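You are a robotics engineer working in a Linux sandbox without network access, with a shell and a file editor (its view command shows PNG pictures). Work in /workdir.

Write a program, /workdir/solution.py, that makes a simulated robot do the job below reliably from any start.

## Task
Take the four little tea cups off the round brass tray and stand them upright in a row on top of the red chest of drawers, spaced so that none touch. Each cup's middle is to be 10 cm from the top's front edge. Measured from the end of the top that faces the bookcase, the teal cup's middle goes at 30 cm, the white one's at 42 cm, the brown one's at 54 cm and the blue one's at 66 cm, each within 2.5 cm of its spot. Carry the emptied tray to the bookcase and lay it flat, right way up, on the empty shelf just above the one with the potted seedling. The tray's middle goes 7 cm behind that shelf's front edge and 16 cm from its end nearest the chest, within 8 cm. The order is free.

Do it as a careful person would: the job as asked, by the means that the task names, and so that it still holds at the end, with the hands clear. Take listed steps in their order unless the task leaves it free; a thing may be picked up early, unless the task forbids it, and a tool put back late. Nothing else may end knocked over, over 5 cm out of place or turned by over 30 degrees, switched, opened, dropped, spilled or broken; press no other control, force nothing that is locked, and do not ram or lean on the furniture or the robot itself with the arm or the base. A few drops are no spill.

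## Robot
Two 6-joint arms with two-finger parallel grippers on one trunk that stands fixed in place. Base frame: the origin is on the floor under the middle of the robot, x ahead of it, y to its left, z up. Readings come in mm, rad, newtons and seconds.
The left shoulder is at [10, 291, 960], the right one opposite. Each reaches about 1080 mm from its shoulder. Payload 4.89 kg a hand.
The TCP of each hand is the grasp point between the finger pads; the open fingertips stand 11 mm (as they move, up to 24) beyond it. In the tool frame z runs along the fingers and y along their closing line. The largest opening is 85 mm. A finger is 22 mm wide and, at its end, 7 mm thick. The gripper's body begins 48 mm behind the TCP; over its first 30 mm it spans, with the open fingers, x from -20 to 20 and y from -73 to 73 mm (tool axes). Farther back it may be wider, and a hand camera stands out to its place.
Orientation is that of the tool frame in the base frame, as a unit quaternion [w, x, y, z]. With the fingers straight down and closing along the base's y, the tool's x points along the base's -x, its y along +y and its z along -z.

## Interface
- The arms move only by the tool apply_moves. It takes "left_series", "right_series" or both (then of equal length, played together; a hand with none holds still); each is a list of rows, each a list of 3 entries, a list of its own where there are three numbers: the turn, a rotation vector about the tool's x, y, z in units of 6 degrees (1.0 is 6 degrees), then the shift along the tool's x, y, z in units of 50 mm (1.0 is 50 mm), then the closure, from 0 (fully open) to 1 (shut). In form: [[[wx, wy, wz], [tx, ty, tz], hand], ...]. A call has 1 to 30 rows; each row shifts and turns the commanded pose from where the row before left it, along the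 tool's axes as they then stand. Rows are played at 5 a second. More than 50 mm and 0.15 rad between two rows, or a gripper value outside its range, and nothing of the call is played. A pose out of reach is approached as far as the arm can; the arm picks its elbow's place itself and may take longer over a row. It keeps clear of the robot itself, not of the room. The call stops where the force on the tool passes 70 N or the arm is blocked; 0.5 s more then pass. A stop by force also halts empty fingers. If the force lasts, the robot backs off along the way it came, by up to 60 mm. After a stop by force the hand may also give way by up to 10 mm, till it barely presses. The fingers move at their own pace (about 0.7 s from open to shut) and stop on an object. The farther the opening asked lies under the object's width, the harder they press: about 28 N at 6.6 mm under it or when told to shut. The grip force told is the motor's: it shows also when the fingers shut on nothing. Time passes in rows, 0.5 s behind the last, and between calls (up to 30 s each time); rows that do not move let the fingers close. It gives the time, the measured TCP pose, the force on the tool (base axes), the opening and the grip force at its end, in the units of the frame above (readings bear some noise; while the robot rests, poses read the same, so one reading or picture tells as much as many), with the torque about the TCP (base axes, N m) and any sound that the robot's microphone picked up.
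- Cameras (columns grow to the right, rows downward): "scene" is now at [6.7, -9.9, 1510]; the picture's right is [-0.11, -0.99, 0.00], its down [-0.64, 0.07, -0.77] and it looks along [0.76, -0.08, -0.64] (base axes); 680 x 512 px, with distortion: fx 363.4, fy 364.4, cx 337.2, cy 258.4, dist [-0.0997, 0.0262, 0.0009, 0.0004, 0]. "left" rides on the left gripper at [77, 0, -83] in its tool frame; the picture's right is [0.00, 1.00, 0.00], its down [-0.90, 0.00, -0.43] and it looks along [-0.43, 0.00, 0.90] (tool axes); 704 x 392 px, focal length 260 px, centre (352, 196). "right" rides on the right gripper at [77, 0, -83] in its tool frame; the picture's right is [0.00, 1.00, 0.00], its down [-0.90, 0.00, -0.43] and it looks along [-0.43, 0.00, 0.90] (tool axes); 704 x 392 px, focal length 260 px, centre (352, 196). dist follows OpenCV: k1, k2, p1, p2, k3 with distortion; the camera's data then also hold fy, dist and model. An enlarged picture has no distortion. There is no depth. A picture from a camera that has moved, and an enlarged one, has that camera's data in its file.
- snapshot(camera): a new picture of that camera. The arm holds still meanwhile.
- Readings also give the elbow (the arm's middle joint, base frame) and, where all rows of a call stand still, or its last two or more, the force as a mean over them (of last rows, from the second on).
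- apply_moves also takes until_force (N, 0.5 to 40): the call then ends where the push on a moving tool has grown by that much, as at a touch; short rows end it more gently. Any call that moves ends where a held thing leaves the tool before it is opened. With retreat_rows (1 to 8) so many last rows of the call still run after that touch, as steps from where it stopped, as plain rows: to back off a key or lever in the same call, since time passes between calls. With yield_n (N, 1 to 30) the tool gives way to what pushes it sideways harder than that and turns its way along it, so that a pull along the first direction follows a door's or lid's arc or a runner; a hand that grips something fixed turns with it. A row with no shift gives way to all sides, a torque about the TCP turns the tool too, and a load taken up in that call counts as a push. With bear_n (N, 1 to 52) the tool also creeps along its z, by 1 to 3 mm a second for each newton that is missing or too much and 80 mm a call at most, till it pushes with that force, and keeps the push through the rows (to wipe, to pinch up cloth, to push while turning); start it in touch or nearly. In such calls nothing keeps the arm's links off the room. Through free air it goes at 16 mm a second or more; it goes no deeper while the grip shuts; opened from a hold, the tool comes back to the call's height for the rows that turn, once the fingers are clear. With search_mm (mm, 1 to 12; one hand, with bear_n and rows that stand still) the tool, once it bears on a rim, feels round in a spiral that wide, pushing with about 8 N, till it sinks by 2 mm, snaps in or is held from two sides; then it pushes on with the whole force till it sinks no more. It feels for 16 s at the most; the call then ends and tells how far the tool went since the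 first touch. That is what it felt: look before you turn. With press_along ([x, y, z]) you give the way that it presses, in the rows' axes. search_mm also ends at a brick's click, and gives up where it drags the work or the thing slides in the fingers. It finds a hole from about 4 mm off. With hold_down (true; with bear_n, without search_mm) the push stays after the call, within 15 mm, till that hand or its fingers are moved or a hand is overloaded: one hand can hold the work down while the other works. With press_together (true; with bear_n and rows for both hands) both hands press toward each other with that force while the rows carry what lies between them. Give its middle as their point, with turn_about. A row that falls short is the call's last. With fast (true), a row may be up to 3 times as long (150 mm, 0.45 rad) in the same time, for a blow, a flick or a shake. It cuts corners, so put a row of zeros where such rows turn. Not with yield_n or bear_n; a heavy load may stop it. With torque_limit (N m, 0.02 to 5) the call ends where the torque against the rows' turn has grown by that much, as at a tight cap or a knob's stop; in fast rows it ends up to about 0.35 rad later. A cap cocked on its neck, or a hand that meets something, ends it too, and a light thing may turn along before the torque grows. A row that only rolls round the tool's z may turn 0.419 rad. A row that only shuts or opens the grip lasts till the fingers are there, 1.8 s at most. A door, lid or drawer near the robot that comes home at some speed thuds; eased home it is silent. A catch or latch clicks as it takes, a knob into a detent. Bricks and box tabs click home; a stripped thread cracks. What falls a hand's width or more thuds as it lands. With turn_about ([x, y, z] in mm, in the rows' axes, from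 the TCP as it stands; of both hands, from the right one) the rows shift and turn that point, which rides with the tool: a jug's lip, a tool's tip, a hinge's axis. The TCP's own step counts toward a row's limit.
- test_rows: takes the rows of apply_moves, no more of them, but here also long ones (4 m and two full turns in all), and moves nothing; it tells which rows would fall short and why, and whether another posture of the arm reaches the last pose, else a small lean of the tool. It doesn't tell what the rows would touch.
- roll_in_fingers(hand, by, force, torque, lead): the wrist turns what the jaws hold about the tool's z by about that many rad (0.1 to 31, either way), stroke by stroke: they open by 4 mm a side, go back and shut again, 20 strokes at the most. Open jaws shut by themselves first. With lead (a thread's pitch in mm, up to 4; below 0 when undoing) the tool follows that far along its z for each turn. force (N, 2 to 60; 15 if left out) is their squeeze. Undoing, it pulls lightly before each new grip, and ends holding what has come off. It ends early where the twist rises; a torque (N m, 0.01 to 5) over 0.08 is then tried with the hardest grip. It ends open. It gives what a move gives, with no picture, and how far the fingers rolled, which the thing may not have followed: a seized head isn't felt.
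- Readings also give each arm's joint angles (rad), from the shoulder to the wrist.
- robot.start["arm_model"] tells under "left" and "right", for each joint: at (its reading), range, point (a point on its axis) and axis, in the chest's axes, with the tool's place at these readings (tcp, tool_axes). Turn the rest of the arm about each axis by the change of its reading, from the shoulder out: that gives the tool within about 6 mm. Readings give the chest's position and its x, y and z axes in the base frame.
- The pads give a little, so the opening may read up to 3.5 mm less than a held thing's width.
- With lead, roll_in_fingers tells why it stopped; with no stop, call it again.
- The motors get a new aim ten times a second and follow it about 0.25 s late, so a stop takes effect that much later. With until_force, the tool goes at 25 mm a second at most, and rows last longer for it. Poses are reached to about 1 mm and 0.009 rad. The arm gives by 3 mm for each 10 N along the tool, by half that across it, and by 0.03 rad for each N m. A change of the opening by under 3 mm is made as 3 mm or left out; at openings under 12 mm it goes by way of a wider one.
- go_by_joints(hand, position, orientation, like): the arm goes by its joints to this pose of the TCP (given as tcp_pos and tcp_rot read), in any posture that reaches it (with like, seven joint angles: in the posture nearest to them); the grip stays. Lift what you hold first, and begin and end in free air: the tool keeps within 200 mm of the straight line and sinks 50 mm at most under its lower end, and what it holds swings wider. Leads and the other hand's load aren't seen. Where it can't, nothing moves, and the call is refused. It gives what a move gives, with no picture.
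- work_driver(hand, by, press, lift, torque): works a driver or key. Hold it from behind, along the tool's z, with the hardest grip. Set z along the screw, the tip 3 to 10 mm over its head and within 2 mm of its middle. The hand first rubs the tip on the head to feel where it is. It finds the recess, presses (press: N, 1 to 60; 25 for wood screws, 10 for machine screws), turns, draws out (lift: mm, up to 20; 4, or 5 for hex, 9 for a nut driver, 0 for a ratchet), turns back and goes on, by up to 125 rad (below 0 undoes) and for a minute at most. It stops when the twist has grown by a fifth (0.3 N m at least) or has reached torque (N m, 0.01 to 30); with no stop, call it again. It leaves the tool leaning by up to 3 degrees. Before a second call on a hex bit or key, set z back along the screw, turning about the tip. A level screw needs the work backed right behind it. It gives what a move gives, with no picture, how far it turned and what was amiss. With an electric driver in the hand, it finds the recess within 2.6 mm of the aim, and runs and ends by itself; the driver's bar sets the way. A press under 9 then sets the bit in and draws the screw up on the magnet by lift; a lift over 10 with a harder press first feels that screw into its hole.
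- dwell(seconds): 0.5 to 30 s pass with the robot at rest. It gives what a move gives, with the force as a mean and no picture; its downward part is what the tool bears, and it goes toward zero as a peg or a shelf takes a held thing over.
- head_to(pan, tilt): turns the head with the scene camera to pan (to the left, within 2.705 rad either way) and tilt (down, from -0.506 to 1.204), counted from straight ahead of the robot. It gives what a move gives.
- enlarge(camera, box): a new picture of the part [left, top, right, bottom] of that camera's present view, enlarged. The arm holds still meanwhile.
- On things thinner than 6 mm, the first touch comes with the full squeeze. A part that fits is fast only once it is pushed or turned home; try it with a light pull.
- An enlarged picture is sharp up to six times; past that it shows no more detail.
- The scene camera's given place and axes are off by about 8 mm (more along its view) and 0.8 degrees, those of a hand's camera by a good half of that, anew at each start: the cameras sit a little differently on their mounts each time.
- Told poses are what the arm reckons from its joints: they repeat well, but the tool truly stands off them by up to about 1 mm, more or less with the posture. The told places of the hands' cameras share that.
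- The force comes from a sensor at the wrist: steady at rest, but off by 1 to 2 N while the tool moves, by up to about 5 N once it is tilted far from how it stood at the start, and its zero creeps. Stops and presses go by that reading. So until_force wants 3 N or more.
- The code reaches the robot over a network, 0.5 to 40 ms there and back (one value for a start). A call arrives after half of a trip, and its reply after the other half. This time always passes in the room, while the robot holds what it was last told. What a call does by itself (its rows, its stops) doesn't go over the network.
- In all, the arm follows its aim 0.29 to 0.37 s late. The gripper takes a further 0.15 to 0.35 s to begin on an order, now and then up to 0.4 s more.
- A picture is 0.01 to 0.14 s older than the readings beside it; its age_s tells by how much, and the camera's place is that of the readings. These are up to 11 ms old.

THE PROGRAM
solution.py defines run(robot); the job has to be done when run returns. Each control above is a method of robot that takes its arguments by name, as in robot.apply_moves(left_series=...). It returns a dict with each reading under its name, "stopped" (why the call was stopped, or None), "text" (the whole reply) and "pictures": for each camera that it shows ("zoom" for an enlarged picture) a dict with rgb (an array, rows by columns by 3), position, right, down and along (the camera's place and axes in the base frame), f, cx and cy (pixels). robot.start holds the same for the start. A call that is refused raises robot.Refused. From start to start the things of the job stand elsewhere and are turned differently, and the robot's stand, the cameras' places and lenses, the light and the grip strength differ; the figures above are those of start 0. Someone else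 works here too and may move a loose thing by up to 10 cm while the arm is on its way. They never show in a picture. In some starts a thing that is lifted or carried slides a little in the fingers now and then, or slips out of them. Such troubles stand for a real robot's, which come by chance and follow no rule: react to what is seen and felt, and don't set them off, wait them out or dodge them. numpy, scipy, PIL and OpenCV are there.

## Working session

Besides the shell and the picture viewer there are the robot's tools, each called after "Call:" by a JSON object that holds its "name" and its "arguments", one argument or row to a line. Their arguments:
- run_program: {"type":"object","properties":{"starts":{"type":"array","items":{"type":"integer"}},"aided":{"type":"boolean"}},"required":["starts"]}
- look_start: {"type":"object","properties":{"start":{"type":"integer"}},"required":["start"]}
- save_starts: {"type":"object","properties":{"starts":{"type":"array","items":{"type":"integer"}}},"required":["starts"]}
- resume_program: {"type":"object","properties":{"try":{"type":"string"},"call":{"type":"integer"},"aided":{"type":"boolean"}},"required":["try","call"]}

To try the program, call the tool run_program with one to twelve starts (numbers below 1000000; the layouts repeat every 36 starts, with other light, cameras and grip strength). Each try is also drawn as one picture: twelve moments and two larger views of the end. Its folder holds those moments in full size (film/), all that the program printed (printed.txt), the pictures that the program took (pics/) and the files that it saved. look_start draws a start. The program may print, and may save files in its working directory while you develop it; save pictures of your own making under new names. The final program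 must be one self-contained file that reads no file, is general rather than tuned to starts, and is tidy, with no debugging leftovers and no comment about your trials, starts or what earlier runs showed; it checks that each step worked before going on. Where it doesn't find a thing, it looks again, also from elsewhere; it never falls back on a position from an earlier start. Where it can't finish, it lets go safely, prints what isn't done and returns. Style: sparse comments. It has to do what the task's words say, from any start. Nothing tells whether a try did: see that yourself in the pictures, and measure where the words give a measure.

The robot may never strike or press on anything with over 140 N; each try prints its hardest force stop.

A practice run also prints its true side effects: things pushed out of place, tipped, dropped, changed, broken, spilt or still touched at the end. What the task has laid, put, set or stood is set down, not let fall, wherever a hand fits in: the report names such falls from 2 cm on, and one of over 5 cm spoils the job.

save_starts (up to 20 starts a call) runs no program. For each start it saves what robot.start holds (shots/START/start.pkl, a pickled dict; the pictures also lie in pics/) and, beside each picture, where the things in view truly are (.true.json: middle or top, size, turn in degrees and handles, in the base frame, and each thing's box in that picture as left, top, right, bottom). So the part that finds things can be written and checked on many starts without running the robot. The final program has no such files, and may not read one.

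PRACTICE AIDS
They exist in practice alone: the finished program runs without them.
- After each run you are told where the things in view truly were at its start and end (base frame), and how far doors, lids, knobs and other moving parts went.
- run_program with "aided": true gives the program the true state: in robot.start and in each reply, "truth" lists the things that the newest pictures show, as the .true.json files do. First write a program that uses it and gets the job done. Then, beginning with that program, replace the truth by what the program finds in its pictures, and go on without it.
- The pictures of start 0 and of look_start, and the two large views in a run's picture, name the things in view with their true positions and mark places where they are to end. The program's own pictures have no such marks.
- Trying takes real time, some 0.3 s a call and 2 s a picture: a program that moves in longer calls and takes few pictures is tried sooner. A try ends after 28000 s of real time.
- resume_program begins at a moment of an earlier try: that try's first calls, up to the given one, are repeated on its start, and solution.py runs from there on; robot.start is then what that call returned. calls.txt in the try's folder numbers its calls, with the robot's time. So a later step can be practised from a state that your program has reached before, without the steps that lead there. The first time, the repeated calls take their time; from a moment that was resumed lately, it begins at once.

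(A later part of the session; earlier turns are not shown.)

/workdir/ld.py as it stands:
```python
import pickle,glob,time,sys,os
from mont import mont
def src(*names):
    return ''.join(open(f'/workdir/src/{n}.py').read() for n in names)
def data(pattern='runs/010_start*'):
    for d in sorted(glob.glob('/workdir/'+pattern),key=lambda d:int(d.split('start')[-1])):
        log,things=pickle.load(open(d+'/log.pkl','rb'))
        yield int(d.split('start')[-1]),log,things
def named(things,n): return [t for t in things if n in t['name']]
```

```bash
cd /workdir && cat src/h_job.py; cat ed.py dl.py t14.py
```

```text
class Job:
    """Looks, takes the one step that is needed next, and looks again."""

    def __init__(self, robot):
        self.robot, self.body = robot, Body(robot)
        self.eyes = Eyes(self.body)
        self.clutter, self.cups, self.tray = np.zeros((0, 4)), {}, None
        self.failed_grips = []

    def seek_tray(self):
        for pan, tilt in ((0.0, 0.6), (-0.7, 0.6), (0.7, 0.6), (0.0, 0.95)):
            self.robot.head_to(pan=pan, tilt=tilt)
            wide = self.eyes.look('scene')
            for pixel in [pixel for pixel in brass_patches(wide) if wide.ray(pixel)[2] < -0.3][:6]:
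                guess = wide.on_level(pixel, wide.position[2] - 500)
                close = self.eyes.zoom(guess, 230)
                rims = find_rims(close, guess, 200, 1.5)
                if len(rims) == len(GLAZES):
                    tray = find_tray(close, np.median(rims, axis=0) - (CUP_H + TRAY_FLOOR) * UP)
                    if tray is not None:
                        return tray, wide
        raise Trouble('the tray with its cups was not found')

    def survey_chest(self):
        body, eyes, rim_height = self.body, self.eyes, CUP_H + TRAY_FLOOR
        body.park()
        tray, wide = self.seek_tray()
        top, body.depth = find_top([wide], tray, np.arange(-25, 25.1, 0.5))
        # Until the bookcase has been measured, all that lies beside the tray counts as taken.
        body.chest = top._replace(corner=top.point(-400, 0))
        body.shelf = Ledge(tray - (TRAY_R + 25) * top.along - 80 * top.back, top.back, -top.along)
        body.posts = np.array([[*(tray + (rim_height + 30) * UP), TRAY_R]])
        level, views = eyes.calibrate('left', tray + rim_height * UP)
        self.tray = find_tray(views[0], at_height(tray, level - rim_height))
        if self.tray is None:
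            raise Trouble('the tray was not found under the cups')
        views += [eyes.look('left') for _ in eyes.tour('left', self.tray + 420 * top.along, 340, 2)]
        body.park()
        eyes.face(self.tray + 250 * top.along)
        views.append(eyes.look('scene'))
        top, body.depth = find_top(views, self.tray, bearing(top.back) + np.arange(-2.4, 2.5, 0.2))
        body.chest = top._replace(corner=find_corner(views, top, body.depth, self.tray))
        body.shelf = Ledge(body.chest.point(-35, 15), top.back, -top.along)
        body.posts = self.clutter = find_clutter(views, body.chest, body.depth, self.tray)

    def survey_shelf(self):
        body, eyes, chest = self.body, self.eyes, self.body.chest
        self.look_over()
        eyes.calibrate('right', self.tray + (CUP_H + TRAY_FLOOR) * UP)
        body.park()
        for along, up in ((-450, 50), (-750, 50), (-450, 350), (-450, -300)):
            eyes.face(chest.point(along, 0, up))
            wide = eyes.look('scene')
            seedling = find_seedling(wide)
            if seedling is not None:
                break
        else:
            raise Trouble('the seedling was not found')
        views = [wide]
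        target = chest.point(-260, 50, crossing(wide, seedling, chest, 50) + 100)
        for i, (tilt, turn) in enumerate(((30, 20), (55, -25), (85, 10), (45, 0), (70, -20), (95, -10))):
            poses = (vantage(target, bearing(chest.back) + turn + more, tilt, distance)
                     for more in (0, -15, 15, -30, 30, -45) for distance in (320, 260))
            pose = next((pose for pose in poses if body.clearance('right', [pose]) > 30
                         and body.route('right', pose)), None)
            if pose:
                body.travel('right', pose)
                views.append(eyes.look('right'))
            shelf = find_shelf(views, chest, seedling) if i >= 2 else None
            if shelf:
                body.shelf, body.headroom = shelf, SHELF_HEADROOM
                return
        raise Trouble('the shelf above the seedling was not found')

    def on_tray(self, point):
        return self.tray is not None and not self.shelved() and gap(point, self.tray) < TRAY_R - 15

    def shelved(self):
        return self.tray is not None and bool(self.body.chest.local(self.tray)[0] < -50)

    def spot(self, colour):
        return self.body.chest.point(SPOT_ALONG[colour], SPOT_BACK, CUP_H)

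    def rims_in(self, view, centre, half):
        """The rims in a view, each at the height that it has where it stands."""
        level = self.body.chest.corner[2] + CUP_H
        rims = [view.slide(rim, level) for rim in find_rims(view, at_height(centre, level + 3), half)]
        return [view.slide(rim, level + TRAY_FLOOR) if self.on_tray(rim) else rim for rim in rims]

    def keep_clear(self, but=None):
        cups = [(*rim, CUP_R) for colour, rim in self.cups.items() if colour != but]
        self.body.posts = np.vstack([self.clutter] + cups)

    def look_over(self):
        """Finds the tray and the cups anew, with the arms out of the way."""
        self.body.park()
        chest, rims, glazes = self.body.chest, [], []
        tray_view = self.see_tray()
        places = [self.tray] + [chest.point(along, 130) for along in (360, 600, 120, 840)]
        for place in places[self.shelved():]:
            view = tray_view if place is self.tray else self.eyes.zoom(place + 25 * UP, 200)
            for rim in self.rims_in(view, place, 200):
                if abs((rim - place) @ chest.along) < 155 and all(gap(rim, other) > 30 for other in rims):
                    rims.append(rim)
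                    glazes.append(glaze(view, rim))
            self.cups = name_cups(rims, glazes)
            if len(self.cups) == len(GLAZES):
                break
        self.keep_clear()

    def see_tray(self):
        """Finds the tray where it was last or else elsewhere; gives a picture with the tray in its middle."""
        chest, shelf = self.body.chest, self.body.shelf
        for place in ([self.tray] + [chest.point(along, 120) for along in (100, 300, 500)]
                      + [shelf.point(TRAY_ALONG, TRAY_BACK)]):
            view = self.eyes.zoom(place + 25 * UP, 200)
            tray = find_tray(view, place)
            if tray is not None:
                self.tray = tray
                return view if gap(tray, place) < 50 else self.eyes.zoom(tray + 25 * UP, 200)
        raise Trouble('the tray is no longer to be seen')

    def misplaced(self):
        return [colour for colour in SPOT_ALONG
                if colour not in self.cups or gap(self.cups[colour], self.spot(colour)) > 14]

    def is_free(self, place, colour):
        return (gap(place, self.tray) > TRAY_R + CUP_R + 6
                and all(gap(place, rim) > 2 * CUP_R + 12 for other, rim in self.cups.items() if other != colour))

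    def next_move(self):
        """A cup to its spot if one can go there; else one that is in the way to a place where it can wait."""
        waiting = [colour for colour in self.misplaced() if colour in self.cups]
        chest = self.body.chest

        def plan(colour, hand, goal):
            self.keep_clear(but=colour)
            return self.is_free(goal, colour) and plan_move(self.body, colour, hand, self.cups[colour], goal,
                                                            self.failed_grips)

        for hand in ('left', 'right'):
            plans = [found for found in (plan(colour, hand, self.spot(colour)) for colour in waiting) if found]
            if plans:
                return max(plans, key=lambda found: found[0])[1]
        rests = [chest.point(along, back, CUP_H) for along in range(240, 661, 60) for back in (100, 190)]
        for colour in waiting:
            rim = self.cups[colour]
            if self.on_tray(rim) or any(gap(rim, self.spot(other)) < 80 for other in waiting if other != colour):
                for hand, rest in itertools.product(('left', 'right'), rests):
                    found = all(gap(rest, self.spot(other)) > 80 for other in waiting) and plan(colour, hand, rest)
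                    if found:
                        return found[1]
        return None

    def holds(self, hand, load):
        return load.widths[0] < self.body.width(hand) < load.widths[1]

    def carry(self, hand, load, path, **options):
        stop = self.body.play(hand, path, **options)
        if not self.holds(hand, load):
            raise Trouble('the load slid out of the fingers')
        if stop:
            raise Trouble(f'the load met something ({stop})')

    def set_down(self, hand, rest, force):
        """Lowers what the hand holds till it is borne, which should be about at the given pose."""
        if not self.body.line(hand, rest.moved(12 * UP), 5, until_force=force):
            self.body.line(hand, rest.moved(-14 * UP), 2.5, until_force=force)

    @contextmanager
    def holding(self, hand, load, grip):
        """Grips a thing and lifts it gently; if the work with it fails, puts it back and lets go."""
        body = self.body
        if body.line(hand, grip, 6, until_force=5):
            raise Trouble('the fingers met something on their way in')
        body.trail = []
        try:
            body.jaws(hand, load.shut)
            if not self.holds(hand, load):
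                raise Trouble('the fingers did not close on the load')
            self.carry(hand, load, between(grip, grip.moved(25 * UP), 5))
            yield
        except Exception:
            if self.holds(hand, load):
                body.play(hand, body.trail[:3:-1])
                self.set_down(hand, grip, 6)
            body.jaws(hand, load.open)
            raise

    def aim_at_cup(self, hand, colour, pick):
        """Looks from above the grip, and from nearer; gives the grip for where the cup is seen."""
        body = self.body
        for height in (90, 40):
            body.line(hand, pick.moved(height * UP))
            known, found = dict(self.cups), set()
            for rim in self.rims_in(self.eyes.look(hand), known[colour], 130):
                name = min(known, key=lambda name: gap(known[name], rim))
                found.add(name if gap(known[name], rim) < 12 else None)
                self.cups[name] = rim
            self.keep_clear(but=colour)
            turned = [Pose(self.cups[colour], pick.az + turn, pick.tilt).backed(-5) for turn in (0, -5, 5, -10, 10)]
            turned = [pose for pose in turned if body.clearance(hand, [pose], fingers=False) > 8
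                      and body.room(finger_points(pose, CUP.open)) > 2]
            if None in found or colour not in found or not turned:
                raise Trouble(f'the {colour} cup or its neighbour is not where it was')
            pick = turned[0]
        return pick

    def confirm_neighbours(self, hand, colour, goal):
        """Makes sure that no cup near the goal has left its place, perhaps for the goal."""
        near = [rim for other, rim in self.cups.items() if other != colour and gap(rim, goal) < 175]
        views = [self.eyes.zoom(goal, 200), self.eyes.look(hand)] if near else []
        for rim, view in itertools.product(near, views):
            if view.project(rim)[1] and not is_cream(view, rim):
                raise Trouble(f"a cup near the {colour} one's place has been moved")

    def move_cup(self, move):
        body, (colour, hand, pick, drop) = self.body, move
        self.keep_clear(but=colour)
        self.failed_grips.append(pick)
        body.grip[hand] = closure(CUP.open)
        body.travel(hand, pick.moved(90 * UP))
        try:
            pick = self.aim_at_cup(hand, colour, pick)
            lifted = pick.moved(CUP.lift * UP)
            path = body.route(hand, drop.moved(CUP.lift * UP), lifted, 25, range(2))
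            if not path:
                raise Trouble(f'there is no free way for the {colour} cup')
            body.line(hand, pick.moved(30 * UP))
            with self.holding(hand, CUP, pick):
                self.carry(hand, CUP, between(body.aim[hand], lifted, 8))
                if has_sunk(self.eyes.look(hand, masked=False), lifted.backed(5).p):
                    raise Trouble(f'the {colour} cup slid down in the fingers')
                self.carry(hand, CUP, path)
                self.confirm_neighbours(hand, colour, drop.backed(5).p)
                self.carry(hand, CUP, between(path[-1], path[-1].moved((12 - CUP.lift) * UP), 5), until_force=4)
                body.line(hand, drop.moved(-14 * UP), 2.5, until_force=4)
            body.jaws(hand, OPENING)
            self.failed_grips.clear()
        finally:
            body.line(hand, body.aim[hand]._replace(p=at_height(body.aim[hand].p, pick.p[2] + 80)), 20)

    def confirm_tray(self, hand):
        tray = find_tray(self.eyes.look(hand), self.tray)
        if tray is None or gap(tray, self.tray) > 15:
            raise Trouble('the tray is not where it was')
        self.tray = tray

    def draw_tray(self, hand, board):
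        """Hooks the fingertips behind the tray's near wall and draws it till its rim overhangs the board enough."""
        body = self.body

        def hook(turn, tilt):
            return Pose(self.tray - (70 + 0.3 * (tilt - 15)) * board.back + 26 * UP, bearing(board.back) + turn, tilt)

        def room(lean):
            return min(25, body.clearance(hand, [hook(*lean), hook(*lean).moved(70 * UP)], fingers=False))

        lean = max(((turn, tilt) for tilt in (15, 28, 40) for turn in (0, -15, 15, -30, 30)), key=room)
        body.grip[hand] = closure(TRAY.open)
        body.travel(hand, hook(*lean).moved(70 * UP))
        self.confirm_tray(hand)
        body.line(hand, hook(*lean).moved(25 * UP))
        body.line(hand, hook(*lean).moved(-12 * UP), 3, until_force=4)
        if body.aim[hand].p[2] < hook(*lean).p[2] + 10:
            pull = (board.local(self.tray)[1] - TRAY_OVERHANG_BACK + 17) * board.back
            body.line(hand, body.aim[hand].moved(3 * UP))
            body.line(hand, body.aim[hand].moved(-pull), 5, until_force=15)
            self.tray = self.tray - pull
        body.line(hand, body.aim[hand].moved(8 * board.back))
        body.line(hand, body.aim[hand].moved(60 * UP))

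    def carry_tray(self, hand):
        body = self.body
        az = bearing(body.chest.back)
        body.grip[hand] = closure(TRAY.open)
        body.travel(hand, tray_grip(self.tray, az).backed(60).moved(80 * UP))
        self.confirm_tray(hand)
        grip, path = tray_grip(self.tray, az), tray_path(body, hand, self.tray, az)
        if not path:
            raise Trouble('there is no free way for the tray')
        body.line(hand, grip.backed(60), 20)
        try:
            with self.holding(hand, TRAY, grip):
                self.carry(hand, TRAY, path)
                self.set_down(hand, path[-1].moved(-TRAY.lift * UP), 6)
            body.jaws(hand, TRAY.open)
            self.tray = at_height(body.shelf.point(TRAY_ALONG, TRAY_OVERHANG_BACK), body.tool(hand)[0][2] - 9)
        finally:
            body.line(hand, body.aim[hand].backed(70), 15)

    def tray_done(self):
        return (self.shelved() and gap(self.tray, self.body.shelf.point(TRAY_ALONG, TRAY_BACK)) < 55
                and self.body.shelf.local(self.tray)[1] > 35)

    def step(self):
        """Does what is needed next; false if nothing is."""
        self.look_over()
        move = self.next_move()
        if move:
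            self.move_cup(move)
        elif not self.tray_done() and len(self.cups) == len(GLAZES) and not any(map(self.on_tray, self.cups.values())):
            board = self.body.shelf if self.shelved() else self.body.chest
            if board.local(self.tray)[1] > TRAY_OVERHANG_BACK + 7:
                self.draw_tray('right', board)
            else:
                self.carry_tray('right')
        elif self.undone():
            raise Trouble('no way to go on was found')
        else:
            return False
        return True

    def undone(self):
        return ([f'the {colour} cup is not on its spot' for colour in self.misplaced()]
                + ([] if self.tray_done() else ['the tray is not on its shelf']))

    def insist(self, action, tries):
        for left in reversed(range(tries)):
            try:
                return action()
            except (Trouble, self.robot.Refused) as trouble:
                if not left:
                    raise Trouble(trouble) from None
                print(f'Trying again, as {trouble}.')


def run(robot):
    job = Job(robot)
    try:
        job.insist(job.survey_chest, 4)
        job.insist(job.survey_shelf, 4)
        for _ in range(24):
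            if not job.insist(job.step, 7):
                break
    except Trouble as trouble:
        print(f'Stopped, as {trouble}.')
    with suppress(Trouble, robot.Refused):
        job.body.park()
    print('Not done: ' + '; '.join(job.undone()) if job.undone() else 'Done.')
def sub(name, old, new, count=1):
    p=f'/workdir/src/{name}.py'; s=open(p).read()
    assert s.count(old)>=1, (name, old[:60])
    assert count!=1 or s.count(old)==1, ('many', old[:60])
    open(p,'w').write(s.replace(old,new))
def block(name, start, end, new):
    p=f'/workdir/src/{name}.py'; s=open(p).read()
    i=s.index(start); j=s.index(end,i+1) if end else len(s)
    open(p,'w').write(s[:i]+new+s[j:])
from ld import *
exec(src('a_head','b_arm','c_move','d_view','e_find','f_eyes','g_plan','h_job'))
np.set_printoptions(precision=1,suppress=True,linewidth=200)
X,Y=heading(0),heading(90)
class P:
    def __init__(s,rec):
        s.n,s.cam,s.kind,s.who,s.pic,s.th,s.mounts,s.open=rec
        s.pic=dict(s.pic,rgb=cv2.imdecode(s.pic['rgb'],-1))
    def view(s,mount=None): return View(s.pic,s.open,np.r_[s.mounts[s.cam] if mount is None else mount,0][:7])
    def bgr(s): return cv2.cvtColor(s.pic['rgb'][...,:3],cv2.COLOR_RGB2BGR)
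    def cups(s): return np.array([at_height(t['centre'],t['foot_top_z'][1]) for t in named(s.th,'tea cup')])
def load(run): return [P(r) for r in pickle.load(open(f'/workdir/runs/{run}/pics.pkl','rb'))]
def corner_of(ps): return np.array([t for p in ps for t in named(p.th,'chest top')][0]['top'])+[-178,-490,0.]
from dl import *
ps=load(sys.argv[1]); ns=list(map(int,sys.argv[2:]))
mont([p.bgr() for n in ns for p in ps if p.n==n],'pics/m.png',3,w=520)
```

Call:
{"name": "run_program", "arguments": {
  "starts": [30,31,32,33,34,35,23,29],
  "aided": true
}}

```text
start 30: the program ran to its end; ended at 307 s after 190 calls; force stops 0; side effects: none; picture: runs/015_start30/film.png
truly, at the start (base frame, mm): tea cup middle [611.0, -80.0, 976.0], turned 150.0 degrees; apothecary chest top top [767.0, 350.0, 950.0], turned -90.0 degrees; tea cup middle [680.0, -109.0, 976.0], turned 150.0 degrees; tea cup middle [634.0, 3.0, 976.0], turned 150.0 degrees; tea cup middle [713.0, -30.0, 976.0], turned 150.0 degrees; offering tray middle [680.0, -49.0, 959.0], turned 151.0 degrees; bookcase fourth shelf top [792.0, -590.0, 1140.0], turned -90.0 degrees
truly, at the end (base frame, mm): tea cup middle [687.0, 517.0, 971.0], turned 151.0 degrees; apothecary chest top top [767.0, 350.0, 950.0], turned -90.0 degrees; tea cup middle [686.0, 398.0, 971.0], turned 119.0 degrees; tea cup middle [687.0, 277.0, 971.0], turned 150.0 degrees; tea cup middle [687.0, 157.0, 971.0], turned 150.0 degrees; offering tray middle [724.0, -371.0, 1149.0], turned 139.0 degrees; apothecary chest polish drawer middle [717.0, 468.0, 847.0], slid to 0.0 (shut 0.0, open 230.0); apothecary chest holders drawer middle [717.0, 468.0, 708.0], slid to 0.0 (shut 0.0, open 230.0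); book middle [766.0, -395.0, 904.0], turned 0.0 degrees; apothecary chest gifts drawer middle [717.0, 232.0, 847.0], slid to 0.0 (shut 0.0, open 230.0)
truly, parts that move: apothecary chest polish drawer slides from 0 (shut) to 230 (open) mm: 0 at the start, 0 to 0 on the way, 0 at the end; apothecary chest holders drawer slides from 0 (shut) to 230 (open) mm: 0 at the start, 0 to 0 on the way, 0 at the end; apothecary chest gifts drawer slides from 0 (shut) to 230 (open) mm: 0 at the start, 0 to 0 on the way, 0 at the end; apothecary chest odds drawer slides from 0 (shut) to 230 (open) mm: 0 at the start, 0 to 0 on the way, 0 at the end; apothecary chest keys drawer slides from 0 (shut) to 230 (open) mm: 0 at the start, 0 to 0 on the way, 0 at the end; apothecary chest tickets drawer slides from 0 (shut) to 230 (open) mm: 0 at the start, 0 to 0 on the way, 0 at the end; apothecary chest letters drawer slides from 0 (shut) to 230 (open) mm: 0 at the start, 0 to 0 on the way, 0 at the end; apothecary chest resins drawer slides from 0 (shut) to 230 (open) mm: 0 at the start, 0 to 0 on the way, 0 at the end
Done.

start 31: the program ran to its end; ended at 320 s after 197 calls; force stops 0; side effects: none; picture: runs/015_start31/film.png
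truly, at the start (base frame, mm): tea cup middle [713.0, -33.0, 976.0], turned 3.0 degrees; apothecary chest top top [767.0, 300.0, 950.0], turned -90.0 degrees; tea cup middle [639.0, -45.0, 976.0], turned 3.0 degrees; tea cup middle [738.0, -115.0, 976.0], turned 3.0 degrees; tea cup middle [654.0, -129.0, 976.0], turned 3.0 degrees; offering tray middle [672.0, -96.0, 959.0], turned 3.0 degrees; bookcase fourth shelf top [792.0, -640.0, 1140.0], turned -90.0 degrees
truly, at the end (base frame, mm): tea cup middle [683.0, 469.0, 971.0], turned 2.0 degrees; apothecary chest top top [767.0, 300.0, 950.0], turned -90.0 degrees; tea cup middle [682.0, 351.0, 971.0], turned -7.0 degrees; tea cup middle [683.0, 232.0, 971.0], turned 33.0 degrees; tea cup middle [683.0, 111.0, 971.0], turned 3.0 degrees; offering tray middle [725.0, -425.0, 1149.0], turned -9.0 degrees; apothecary chest polish drawer middle [717.0, 418.0, 847.0], slid to 0.0 (shut 0.0, open 230.0); apothecary chest holders drawer middle [717.0, 418.0, 708.0], slid to 0.0 (shut 0.0, open 230.0); book middle [764.0, -364.0, 910.0], turned 0.0 degrees; apothecary chest letters drawer middle [716.0, 654.0, 847.0], slid to 0.0 (shut 0.0, open 230.0)
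truly, parts that move: apothecary chest polish drawer slides from 0 (shut) to 230 (open) mm: 0 at the start, 0 to 0 on the way, 0 at the end; apothecary chest holders drawer slides from 0 (shut) to 230 (open) mm: 0 at the start, 0 to 0 on the way, 0 at the end; apothecary chest letters drawer slides from 0 (shut) to 230 (open) mm: 0 at the start, 0 to 0 on the way, 0 at the end; apothecary chest odds drawer slides from 0 (shut) to 230 (open) mm: 0 at the start, 0 to 0 on the way, 0 at the end; apothecary chest gifts drawer slides from 0 (shut) to 230 (open) mm: 0 at the start, 0 to 0 on the way, 0 at the end; apothecary chest keys drawer slides from 0 (shut) to 230 (open) mm: 0 at the start, 0 to 0 on the way, 0 at the end; apothecary chest tickets drawer slides from 0 (shut) to 230 (open) mm: 0 at the start, 0 to 0 on the way, 0 at the end; apothecary chest resins drawer slides from 0 (shut) to 230 (open) mm: 0 at the start, 0 to 0 on the way, 0 at the end
Done.

start 32: the program ran to its end; ended at 342 s after 213 calls; force stops 0; side effects: none; picture: runs/015_start32/film.png
truly, at the start (base frame, mm): tea cup middle [667.0, -254.0, 976.0], turned 169.0 degrees; apothecary chest top top [817.0, 200.0, 950.0], turned -90.0 degrees; tea cup middle [741.0, -259.0, 976.0], turned 170.0 degrees; tea cup middle [661.0, -168.0, 976.0], turned 170.0 degrees; tea cup middle [747.0, -173.0, 976.0], turned 170.0 degrees; offering tray middle [721.0, -202.0, 959.0], turned 170.0 degrees; bookcase fourth shelf top [842.0, -740.0, 1140.0], turned -90.0 degrees
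truly, at the end (base frame, mm): tea cup middle [734.0, 369.0, 971.0], turned -172.0 degrees; apothecary chest top top [817.0, 200.0, 950.0], turned -90.0 degrees; tea cup middle [732.0, 248.0, 971.0], turned 139.0 degrees; tea cup middle [732.0, 128.0, 971.0], turned 169.0 degrees; tea cup middle [732.0, 9.0, 971.0], turned -151.0 degrees; offering tray middle [778.0, -520.0, 1149.0], turned 159.0 degrees
truly, parts that move: apothecary chest odds drawer slides from 0 (shut) to 230 (open) mm: 0 at the start, 0 to 0 on the way, 0 at the end; apothecary chest gifts drawer slides from 0 (shut) to 230 (open) mm: 0 at the start, 0 to 0 on the way, 0 at the end; apothecary chest keys drawer slides from 0 (shut) to 230 (open) mm: 0 at the start, 0 to 0 on the way, 0 at the end; apothecary chest tickets drawer slides from 0 (shut) to 230 (open) mm: 0 at the start, 0 to 0 on the way, 0 at the end; apothecary chest polish drawer slides from 0 (shut) to 230 (open) mm: 0 at the start, 0 to 0 on the way, 0 at the end; apothecary chest letters drawer slides from 0 (shut) to 230 (open) mm: 0 at the start, 0 to 0 on the way, 0 at the end; apothecary chest resins drawer slides from 0 (shut) to 230 (open) mm: 0 at the start, 0 to 0 on the way, 0 at the end; apothecary chest incense drawer slides from 0 (shut) to 230 (open) mm: 0 at the start, 0 to 0 on the way, 0 at the end
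Trying again, as the load slid out of the fingers.
Done.

start 33: the program ran to its end; ended at 341 s after 212 calls; force stops 0; side effects: none; picture: runs/015_start33/film.png
truly, at the start (base frame, mm): tea cup middle [708.0, -195.0, 976.0], turned 159.0 degrees; apothecary chest top top [867.0, 250.0, 950.0], turned -90.0 degrees; tea cup middle [780.0, -214.0, 976.0], turned 159.0 degrees; tea cup middle [718.0, -109.0, 976.0], turned 159.0 degrees; tea cup middle [801.0, -131.0, 976.0], turned 159.0 degrees; offering tray middle [771.0, -154.0, 959.0], turned 159.0 degrees; bookcase fourth shelf top [892.0, -690.0, 1140.0], turned -90.0 degrees
truly, at the end (base frame, mm): tea cup middle [789.0, 417.0, 971.0], turned 149.0 degrees; apothecary chest top top [867.0, 250.0, 950.0], turned -90.0 degrees; tea cup middle [790.0, 297.0, 971.0], turned 154.0 degrees; tea cup middle [788.0, 179.0, 971.0], turned 158.0 degrees; tea cup middle [790.0, 58.0, 971.0], turned 159.0 degrees; offering tray middle [823.0, -472.0, 1149.0], turned 150.0 degrees
truly, parts that move: apothecary chest odds drawer slides from 0 (shut) to 230 (open) mm: 0 at the start, 0 to 0 on the way, 0 at the end; apothecary chest gifts drawer slides from 0 (shut) to 230 (open) mm: 0 at the start, 0 to 0 on the way, 0 at the end; apothecary chest keys drawer slides from 0 (shut) to 230 (open) mm: 0 at the start, 0 to 0 on the way, 0 at the end; apothecary chest tickets drawer slides from 0 (shut) to 230 (open) mm: 0 at the start, 0 to 0 on the way, 0 at the end; apothecary chest polish drawer slides from 0 (shut) to 230 (open) mm: 0 at the start, 0 to 0 on the way, 0 at the end; apothecary chest letters drawer slides from 0 (shut) to 230 (open) mm: 0 at the start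, 0 to 0 on the way, 0 at the end; apothecary chest resins drawer slides from 0 (shut) to 230 (open) mm: 0 at the start, 0 to 0 on the way, 0 at the end; apothecary chest incense drawer slides from 0 (shut) to 230 (open) mm: 0 at the start, 0 to 0 on the way, 0 at the end
Trying again, as the brown cup or its neighbour is not where it was.
Done.

start 34: the program ran to its end; ended at 309 s after 195 calls; force stops 0; side effects: none; picture: runs/015_start34/film.png
truly, at the start (base frame, mm): tea cup middle [654.0, -236.0, 976.0], turned 117.0 degrees; apothecary chest top top [817.0, 150.0, 950.0], turned -90.0 degrees; tea cup middle [695.0, -297.0, 976.0], turned 117.0 degrees; tea cup middle [718.0, -179.0, 976.0], turned 117.0 degrees; tea cup middle [766.0, -249.0, 976.0], turned 117.0 degrees; offering tray middle [728.0, -247.0, 959.0], turned 117.0 degrees; bookcase fourth shelf top [842.0, -790.0, 1140.0], turned -90.0 degrees
truly, at the end (base frame, mm): tea cup middle [736.0, 318.0, 971.0], turned 117.0 degrees; apothecary chest top top [817.0, 150.0, 950.0], turned -90.0 degrees; tea cup middle [735.0, 197.0, 971.0], turned 151.0 degrees; tea cup middle [737.0, 79.0, 971.0], turned 117.0 degrees; tea cup middle [737.0, -42.0, 971.0], turned 107.0 degrees; offering tray middle [774.0, -574.0, 1149.0], turned 106.0 degrees; apothecary chest letters drawer middle [767.0, 504.0, 847.0], slid to 0.0 (shut 0.0, open 230.0)
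truly, parts that move: apothecary chest letters drawer slides from 0 (shut) to 230 (open) mm: 0 at the start, 0 to 0 on the way, 0 at the end; apothecary chest odds drawer slides from 0 (shut) to 230 (open) mm: 0 at the start, 0 to 0 on the way, 0 at the end; apothecary chest gifts drawer slides from 0 (shut) to 230 (open) mm: 0 at the start, 0 to 0 on the way, 0 at the end; apothecary chest keys drawer slides from 0 (shut) to 230 (open) mm: 0 at the start, 0 to 0 on the way, 0 at the end; apothecary chest tickets drawer slides from 0 (shut) to 230 (open) mm: 0 at the start, 0 to 0 on the way, 0 at the end; apothecary chest polish drawer slides from 0 (shut) to 230 (open) mm: 0 at the start, 0 to 0 on the way, 0 at the end; apothecary chest resins drawer slides from 0 (shut) to 230 (open) mm: 0 at the start, 0 to 0 on the way, 0 at the end; apothecary chest incense drawer slides from 0 (shut) to 230 (open) mm: 0 at the start, 0 to 0 on the way, 0 at the end
Done.

start 35: the program ran to its end; ended at 353 s after 219 calls; force stops 0; side effects: none; picture: runs/015_start35/film.png
truly, at the start (base frame, mm): tea cup middle [666.0, -227.0, 976.0], turned 156.0 degrees; apothecary chest top top [817.0, 200.0, 950.0], turned -90.0 degrees; tea cup middle [737.0, -249.0, 976.0], turned 156.0 degrees; tea cup middle [681.0, -142.0, 976.0], turned 156.0 degrees; tea cup middle [763.0, -167.0, 976.0], turned 156.0 degrees; offering tray middle [731.0, -189.0, 959.0], turned 156.0 degrees; bookcase fourth shelf top [842.0, -740.0, 1140.0], turned -90.0 degrees
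truly, at the end (base frame, mm): tea cup middle [736.0, 367.0, 971.0], turned 140.0 degrees; apothecary chest top top [817.0, 200.0, 950.0], turned -90.0 degrees; tea cup middle [736.0, 247.0, 971.0], turned 152.0 degrees; tea cup middle [736.0, 128.0, 971.0], turned 151.0 degrees; tea cup middle [736.0, 7.0, 971.0], turned -171.0 degrees; offering tray middle [775.0, -522.0, 1149.0], turned 145.0 degrees
truly, parts that move: apothecary chest odds drawer slides from 0 (shut) to 230 (open) mm: 0 at the start, 0 to 0 on the way, 0 at the end; apothecary chest gifts drawer slides from 0 (shut) to 230 (open) mm: 0 at the start, 0 to 0 on the way, 0 at the end; apothecary chest keys drawer slides from 0 (shut) to 230 (open) mm: 0 at the start, 0 to 0 on the way, 0 at the end; apothecary chest tickets drawer slides from 0 (shut) to 230 (open) mm: 0 at the start, 0 to 0 on the way, 0 at the end; apothecary chest polish drawer slides from 0 (shut) to 230 (open) mm: 0 at the start, 0 to 0 on the way, 0 at the end; apothecary chest letters drawer slides from 0 (shut) to 230 (open) mm: 0 at the start, 0 to 0 on the way, 0 at the end; apothecary chest resins drawer slides from 0 (shut) to 230 (open) mm: 0 at the start, 0 to 0 on the way, 0 at the end; apothecary chest incense drawer slides from 0 (shut) to 230 (open) mm: 0 at the start, 0 to 0 on the way, 0 at the end
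Trying again, as the load slid out of the fingers.
Done.

start 23: the program ran to its end; ended at 327 s after 198 calls; force stops 0; side effects: none; picture: runs/015_start23/film.png
truly, at the start (base frame, mm): tea cup middle [694.0, -25.0, 976.0], turned 25.0 degrees; apothecary chest top top [767.0, 300.0, 950.0], turned -90.0 degrees; tea cup middle [631.0, -64.0, 976.0], turned 25.0 degrees; tea cup middle [749.0, -92.0, 976.0], turned 25.0 degrees; tea cup middle [676.0, -137.0, 976.0], turned 25.0 degrees; offering tray middle [680.0, -99.0, 959.0], turned 25.0 degrees; bookcase fourth shelf top [792.0, -640.0, 1140.0], turned -90.0 degrees
truly, at the end (base frame, mm): tea cup middle [689.0, 469.0, 971.0], turned 14.0 degrees; apothecary chest top top [767.0, 300.0, 950.0], turned -90.0 degrees; tea cup middle [689.0, 349.0, 971.0], turned 25.0 degrees; tea cup middle [690.0, 229.0, 971.0], turned 25.0 degrees; tea cup middle [689.0, 109.0, 971.0], turned 14.0 degrees; offering tray middle [727.0, -423.0, 1149.0], turned 12.0 degrees; apothecary chest polish drawer middle [717.0, 418.0, 847.0], slid to 0.0 (shut 0.0, open 230.0); apothecary chest holders drawer middle [717.0, 418.0, 708.0], slid to 0.0 (shut 0.0, open 230.0); book middle [766.0, -445.0, 904.0], turned 0.0 degrees; book middle [764.0, -364.0, 910.0], turned 0.0 degrees; apothecary chest letters drawer middle [716.0, 654.0, 847.0], slid to 0.0 (shut 0.0, open 230.0)
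truly, parts that move: apothecary chest polish drawer slides from 0 (shut) to 230 (open) mm: 0 at the start, 0 to 0 on the way, 0 at the end; apothecary chest holders drawer slides from 0 (shut) to 230 (open) mm: 0 at the start, 0 to 0 on the way, 0 at the end; apothecary chest letters drawer slides from 0 (shut) to 230 (open) mm: 0 at the start, 0 to 0 on the way, 0 at the end; apothecary chest odds drawer slides from 0 (shut) to 230 (open) mm: 0 at the start, 0 to 0 on the way, 0 at the end; apothecary chest gifts drawer slides from 0 (shut) to 230 (open) mm: 0 at the start, 0 to 0 on the way, 0 at the end; apothecary chest keys drawer slides from 0 (shut) to 230 (open) mm: 0 at the start, 0 to 0 on the way, 0 at the end; apothecary chest tickets drawer slides from 0 (shut) to 230 (open) mm: 0 at the start, 0 to 0 on the way, 0 at the end; apothecary chest resins drawer slides from 0 (shut) to 230 (open) mm: 0 at the start, 0 to 0 on the way, 0 at the end
Done.

start 29: the program ran to its end; ended at 317 s after 200 calls; force stops 0; side effects: none; picture: runs/015_start29/film.png
truly, at the start (base frame, mm): tea cup middle [670.0, -116.0, 976.0], turned 74.0 degrees; apothecary chest top top [817.0, 200.0, 950.0], turned -90.0 degrees; tea cup middle [659.0, -189.0, 976.0], turned 74.0 degrees; tea cup middle [757.0, -118.0, 976.0], turned 74.0 degrees; tea cup middle [743.0, -203.0, 976.0], turned 74.0 degrees; offering tray middle [717.0, -175.0, 959.0], turned 74.0 degrees; bookcase fourth shelf top [842.0, -740.0, 1140.0], turned -90.0 degrees
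truly, at the end (base frame, mm): tea cup middle [738.0, 366.0, 971.0], turned 74.0 degrees; apothecary chest top top [817.0, 200.0, 950.0], turned -90.0 degrees; tea cup middle [738.0, 248.0, 971.0], turned 84.0 degrees; tea cup middle [737.0, 129.0, 971.0], turned 73.0 degrees; tea cup middle [738.0, 7.0, 971.0], turned 94.0 degrees; offering tray middle [775.0, -519.0, 1149.0], turned 62.0 degrees
truly, parts that move: apothecary chest odds drawer slides from 0 (shut) to 230 (open) mm: 0 at the start, 0 to 0 on the way, 0 at the end; apothecary chest gifts drawer slides from 0 (shut) to 230 (open) mm: 0 at the start, 0 to 0 on the way, 0 at the end; apothecary chest keys drawer slides from 0 (shut) to 230 (open) mm: 0 at the start, 0 to 0 on the way, 0 at the end; apothecary chest tickets drawer slides from 0 (shut) to 230 (open) mm: 0 at the start, 0 to 0 on the way, 0 at the end; apothecary chest polish drawer slides from 0 (shut) to 230 (open) mm: 0 at the start, 0 to 0 on the way, 0 at the end; apothecary chest letters drawer slides from 0 (shut) to 230 (open) mm: 0 at the start, 0 to 0 on the way, 0 at the end; apothecary chest resins drawer slides from 0 (shut) to 230 (open) mm: 0 at the start, 0 to 0 on the way, 0 at the end; apothecary chest incense drawer slides from 0 (shut) to 230 (open) mm: 0 at the start, 0 to 0 on the way, 0 at the end
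Done.
```

```bash
cd /workdir && for s in 30 31 32 33 34 35 23 29; do echo "== $s"; grep -E '^# (chest err|shelf|mounts|cpu|tray err)' runs/015_start$s/dev.txt | sed -E 's/\{.*\}//' | cut -c1-170; done
```

```text
== 30
# mounts  res 0.9 0.35 6
# chest err [-0.3 -2.8 -1.4]
# shelf [ 75.2 -65.7 186.9] [0.76, 1.15] res [(np.float64(0.9), 6), (np.float64(0.99), 6)]
# shelf err [-3.1  1.5 -4.6]
# tray err [-1.9  0. ]
# tray err [-2.9 -0.1]
# cpu 17 sim 306.7 calls 190 pics 67
== 31
# mounts  res 14.79 2.29 6
# chest err [-4.5 -0.3 -0.1]
# shelf [ 78.1 -71.9 189.3] [0.77, 1.08] res [(np.float64(14.79), 6), (np.float64(3.13), 6)]
# shelf err [-4.4 -2.2 -0.9]
# tray err [-4.   0.1]
# tray err [-5.9  1.5]
# cpu 17 sim 320.3 calls 197 pics 70
== 32
# mounts  res 0.91 0.32 6
# chest err [-7.  -1.9 -0.2]
# shelf [ 83.9 -68.1 190.3] [0.76, 1.1] res [(np.float64(0.91), 6), (np.float64(1.14), 6)]
# shelf err [-1.  -0.   0.1]
# tray err [-2.6 -0.1]
# tray err [-4.   1.1]
# cpu 18 sim 342.0 calls 213 pics 73
== 33
# mounts  res 1.86 0.43 6
# chest err [-0.3 -2.6 -0. ]
# shelf [ 74.9 -68.2 190.7] [0.76, 1.1] res [(np.float64(1.86), 6), (np.float64(2.03), 6)]
# shelf err [-3.5 -0.8  0.7]
# tray err [-3.7 -0.5]
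# tray err [-4.6 -0. ]
# cpu 17 sim 340.9 calls 212 pics 74
== 34
# mounts  res 2.9 0.78 6
# chest err [ 0.2 -3.7 -0.2]
# shelf [ 72.3 -69.7 189.7] [0.76, 1.01] res [(np.float64(2.9), 6), (np.float64(3.89), 6)]
# shelf err [-5.5 -3.4 -0.5]
# tray err [-4.3 -0.8]
# tray err [-3.8 -0.4]
# cpu 16 sim 308.9 calls 195 pics 69
== 35
# mounts  res 3.38 0.51 6
# chest err [-1.8 -2.7 -0.2]
# shelf [ 78.2 -67.8 189.2] [0.77, 1.0] res [(np.float64(3.38), 6), (np.float64(2.74), 6)]
# shelf err [-1.6 -0.5 -0.9]
# tray err [-3.   1.3]
# tray err [-3.2  1.7]
# cpu 18 sim 352.9 calls 219 pics 75
== 23
# mounts  res 3.09 0.64 6
# chest err [-1.  -1.2 -0.5]
# shelf [ 78.  -70.1 188.7] [0.77, 1.02] res [(np.float64(3.09), 6), (np.float64(2.88), 6)]
# shelf err [-1.  -1.2 -1.8]
# tray err [-4.2  0.8]
# tray err [-4.9  1.1]
# cpu 17 sim 326.5 calls 198 pics 71
== 29
# mounts  res 0.9 0.26 6
# chest err [-0.3 -2.9 -0.4]
# shelf [ 75.  -65.9 190.5] [0.77, 1.11] res [(np.float64(0.9), 6), (np.float64(0.93), 6)]
# shelf err [-3.2  1.2  0.1]
# tray err [-3.   0.4]
# tray err [-4.   0.3]
# cpu 17 sim 316.6 calls 200 pics 71
```

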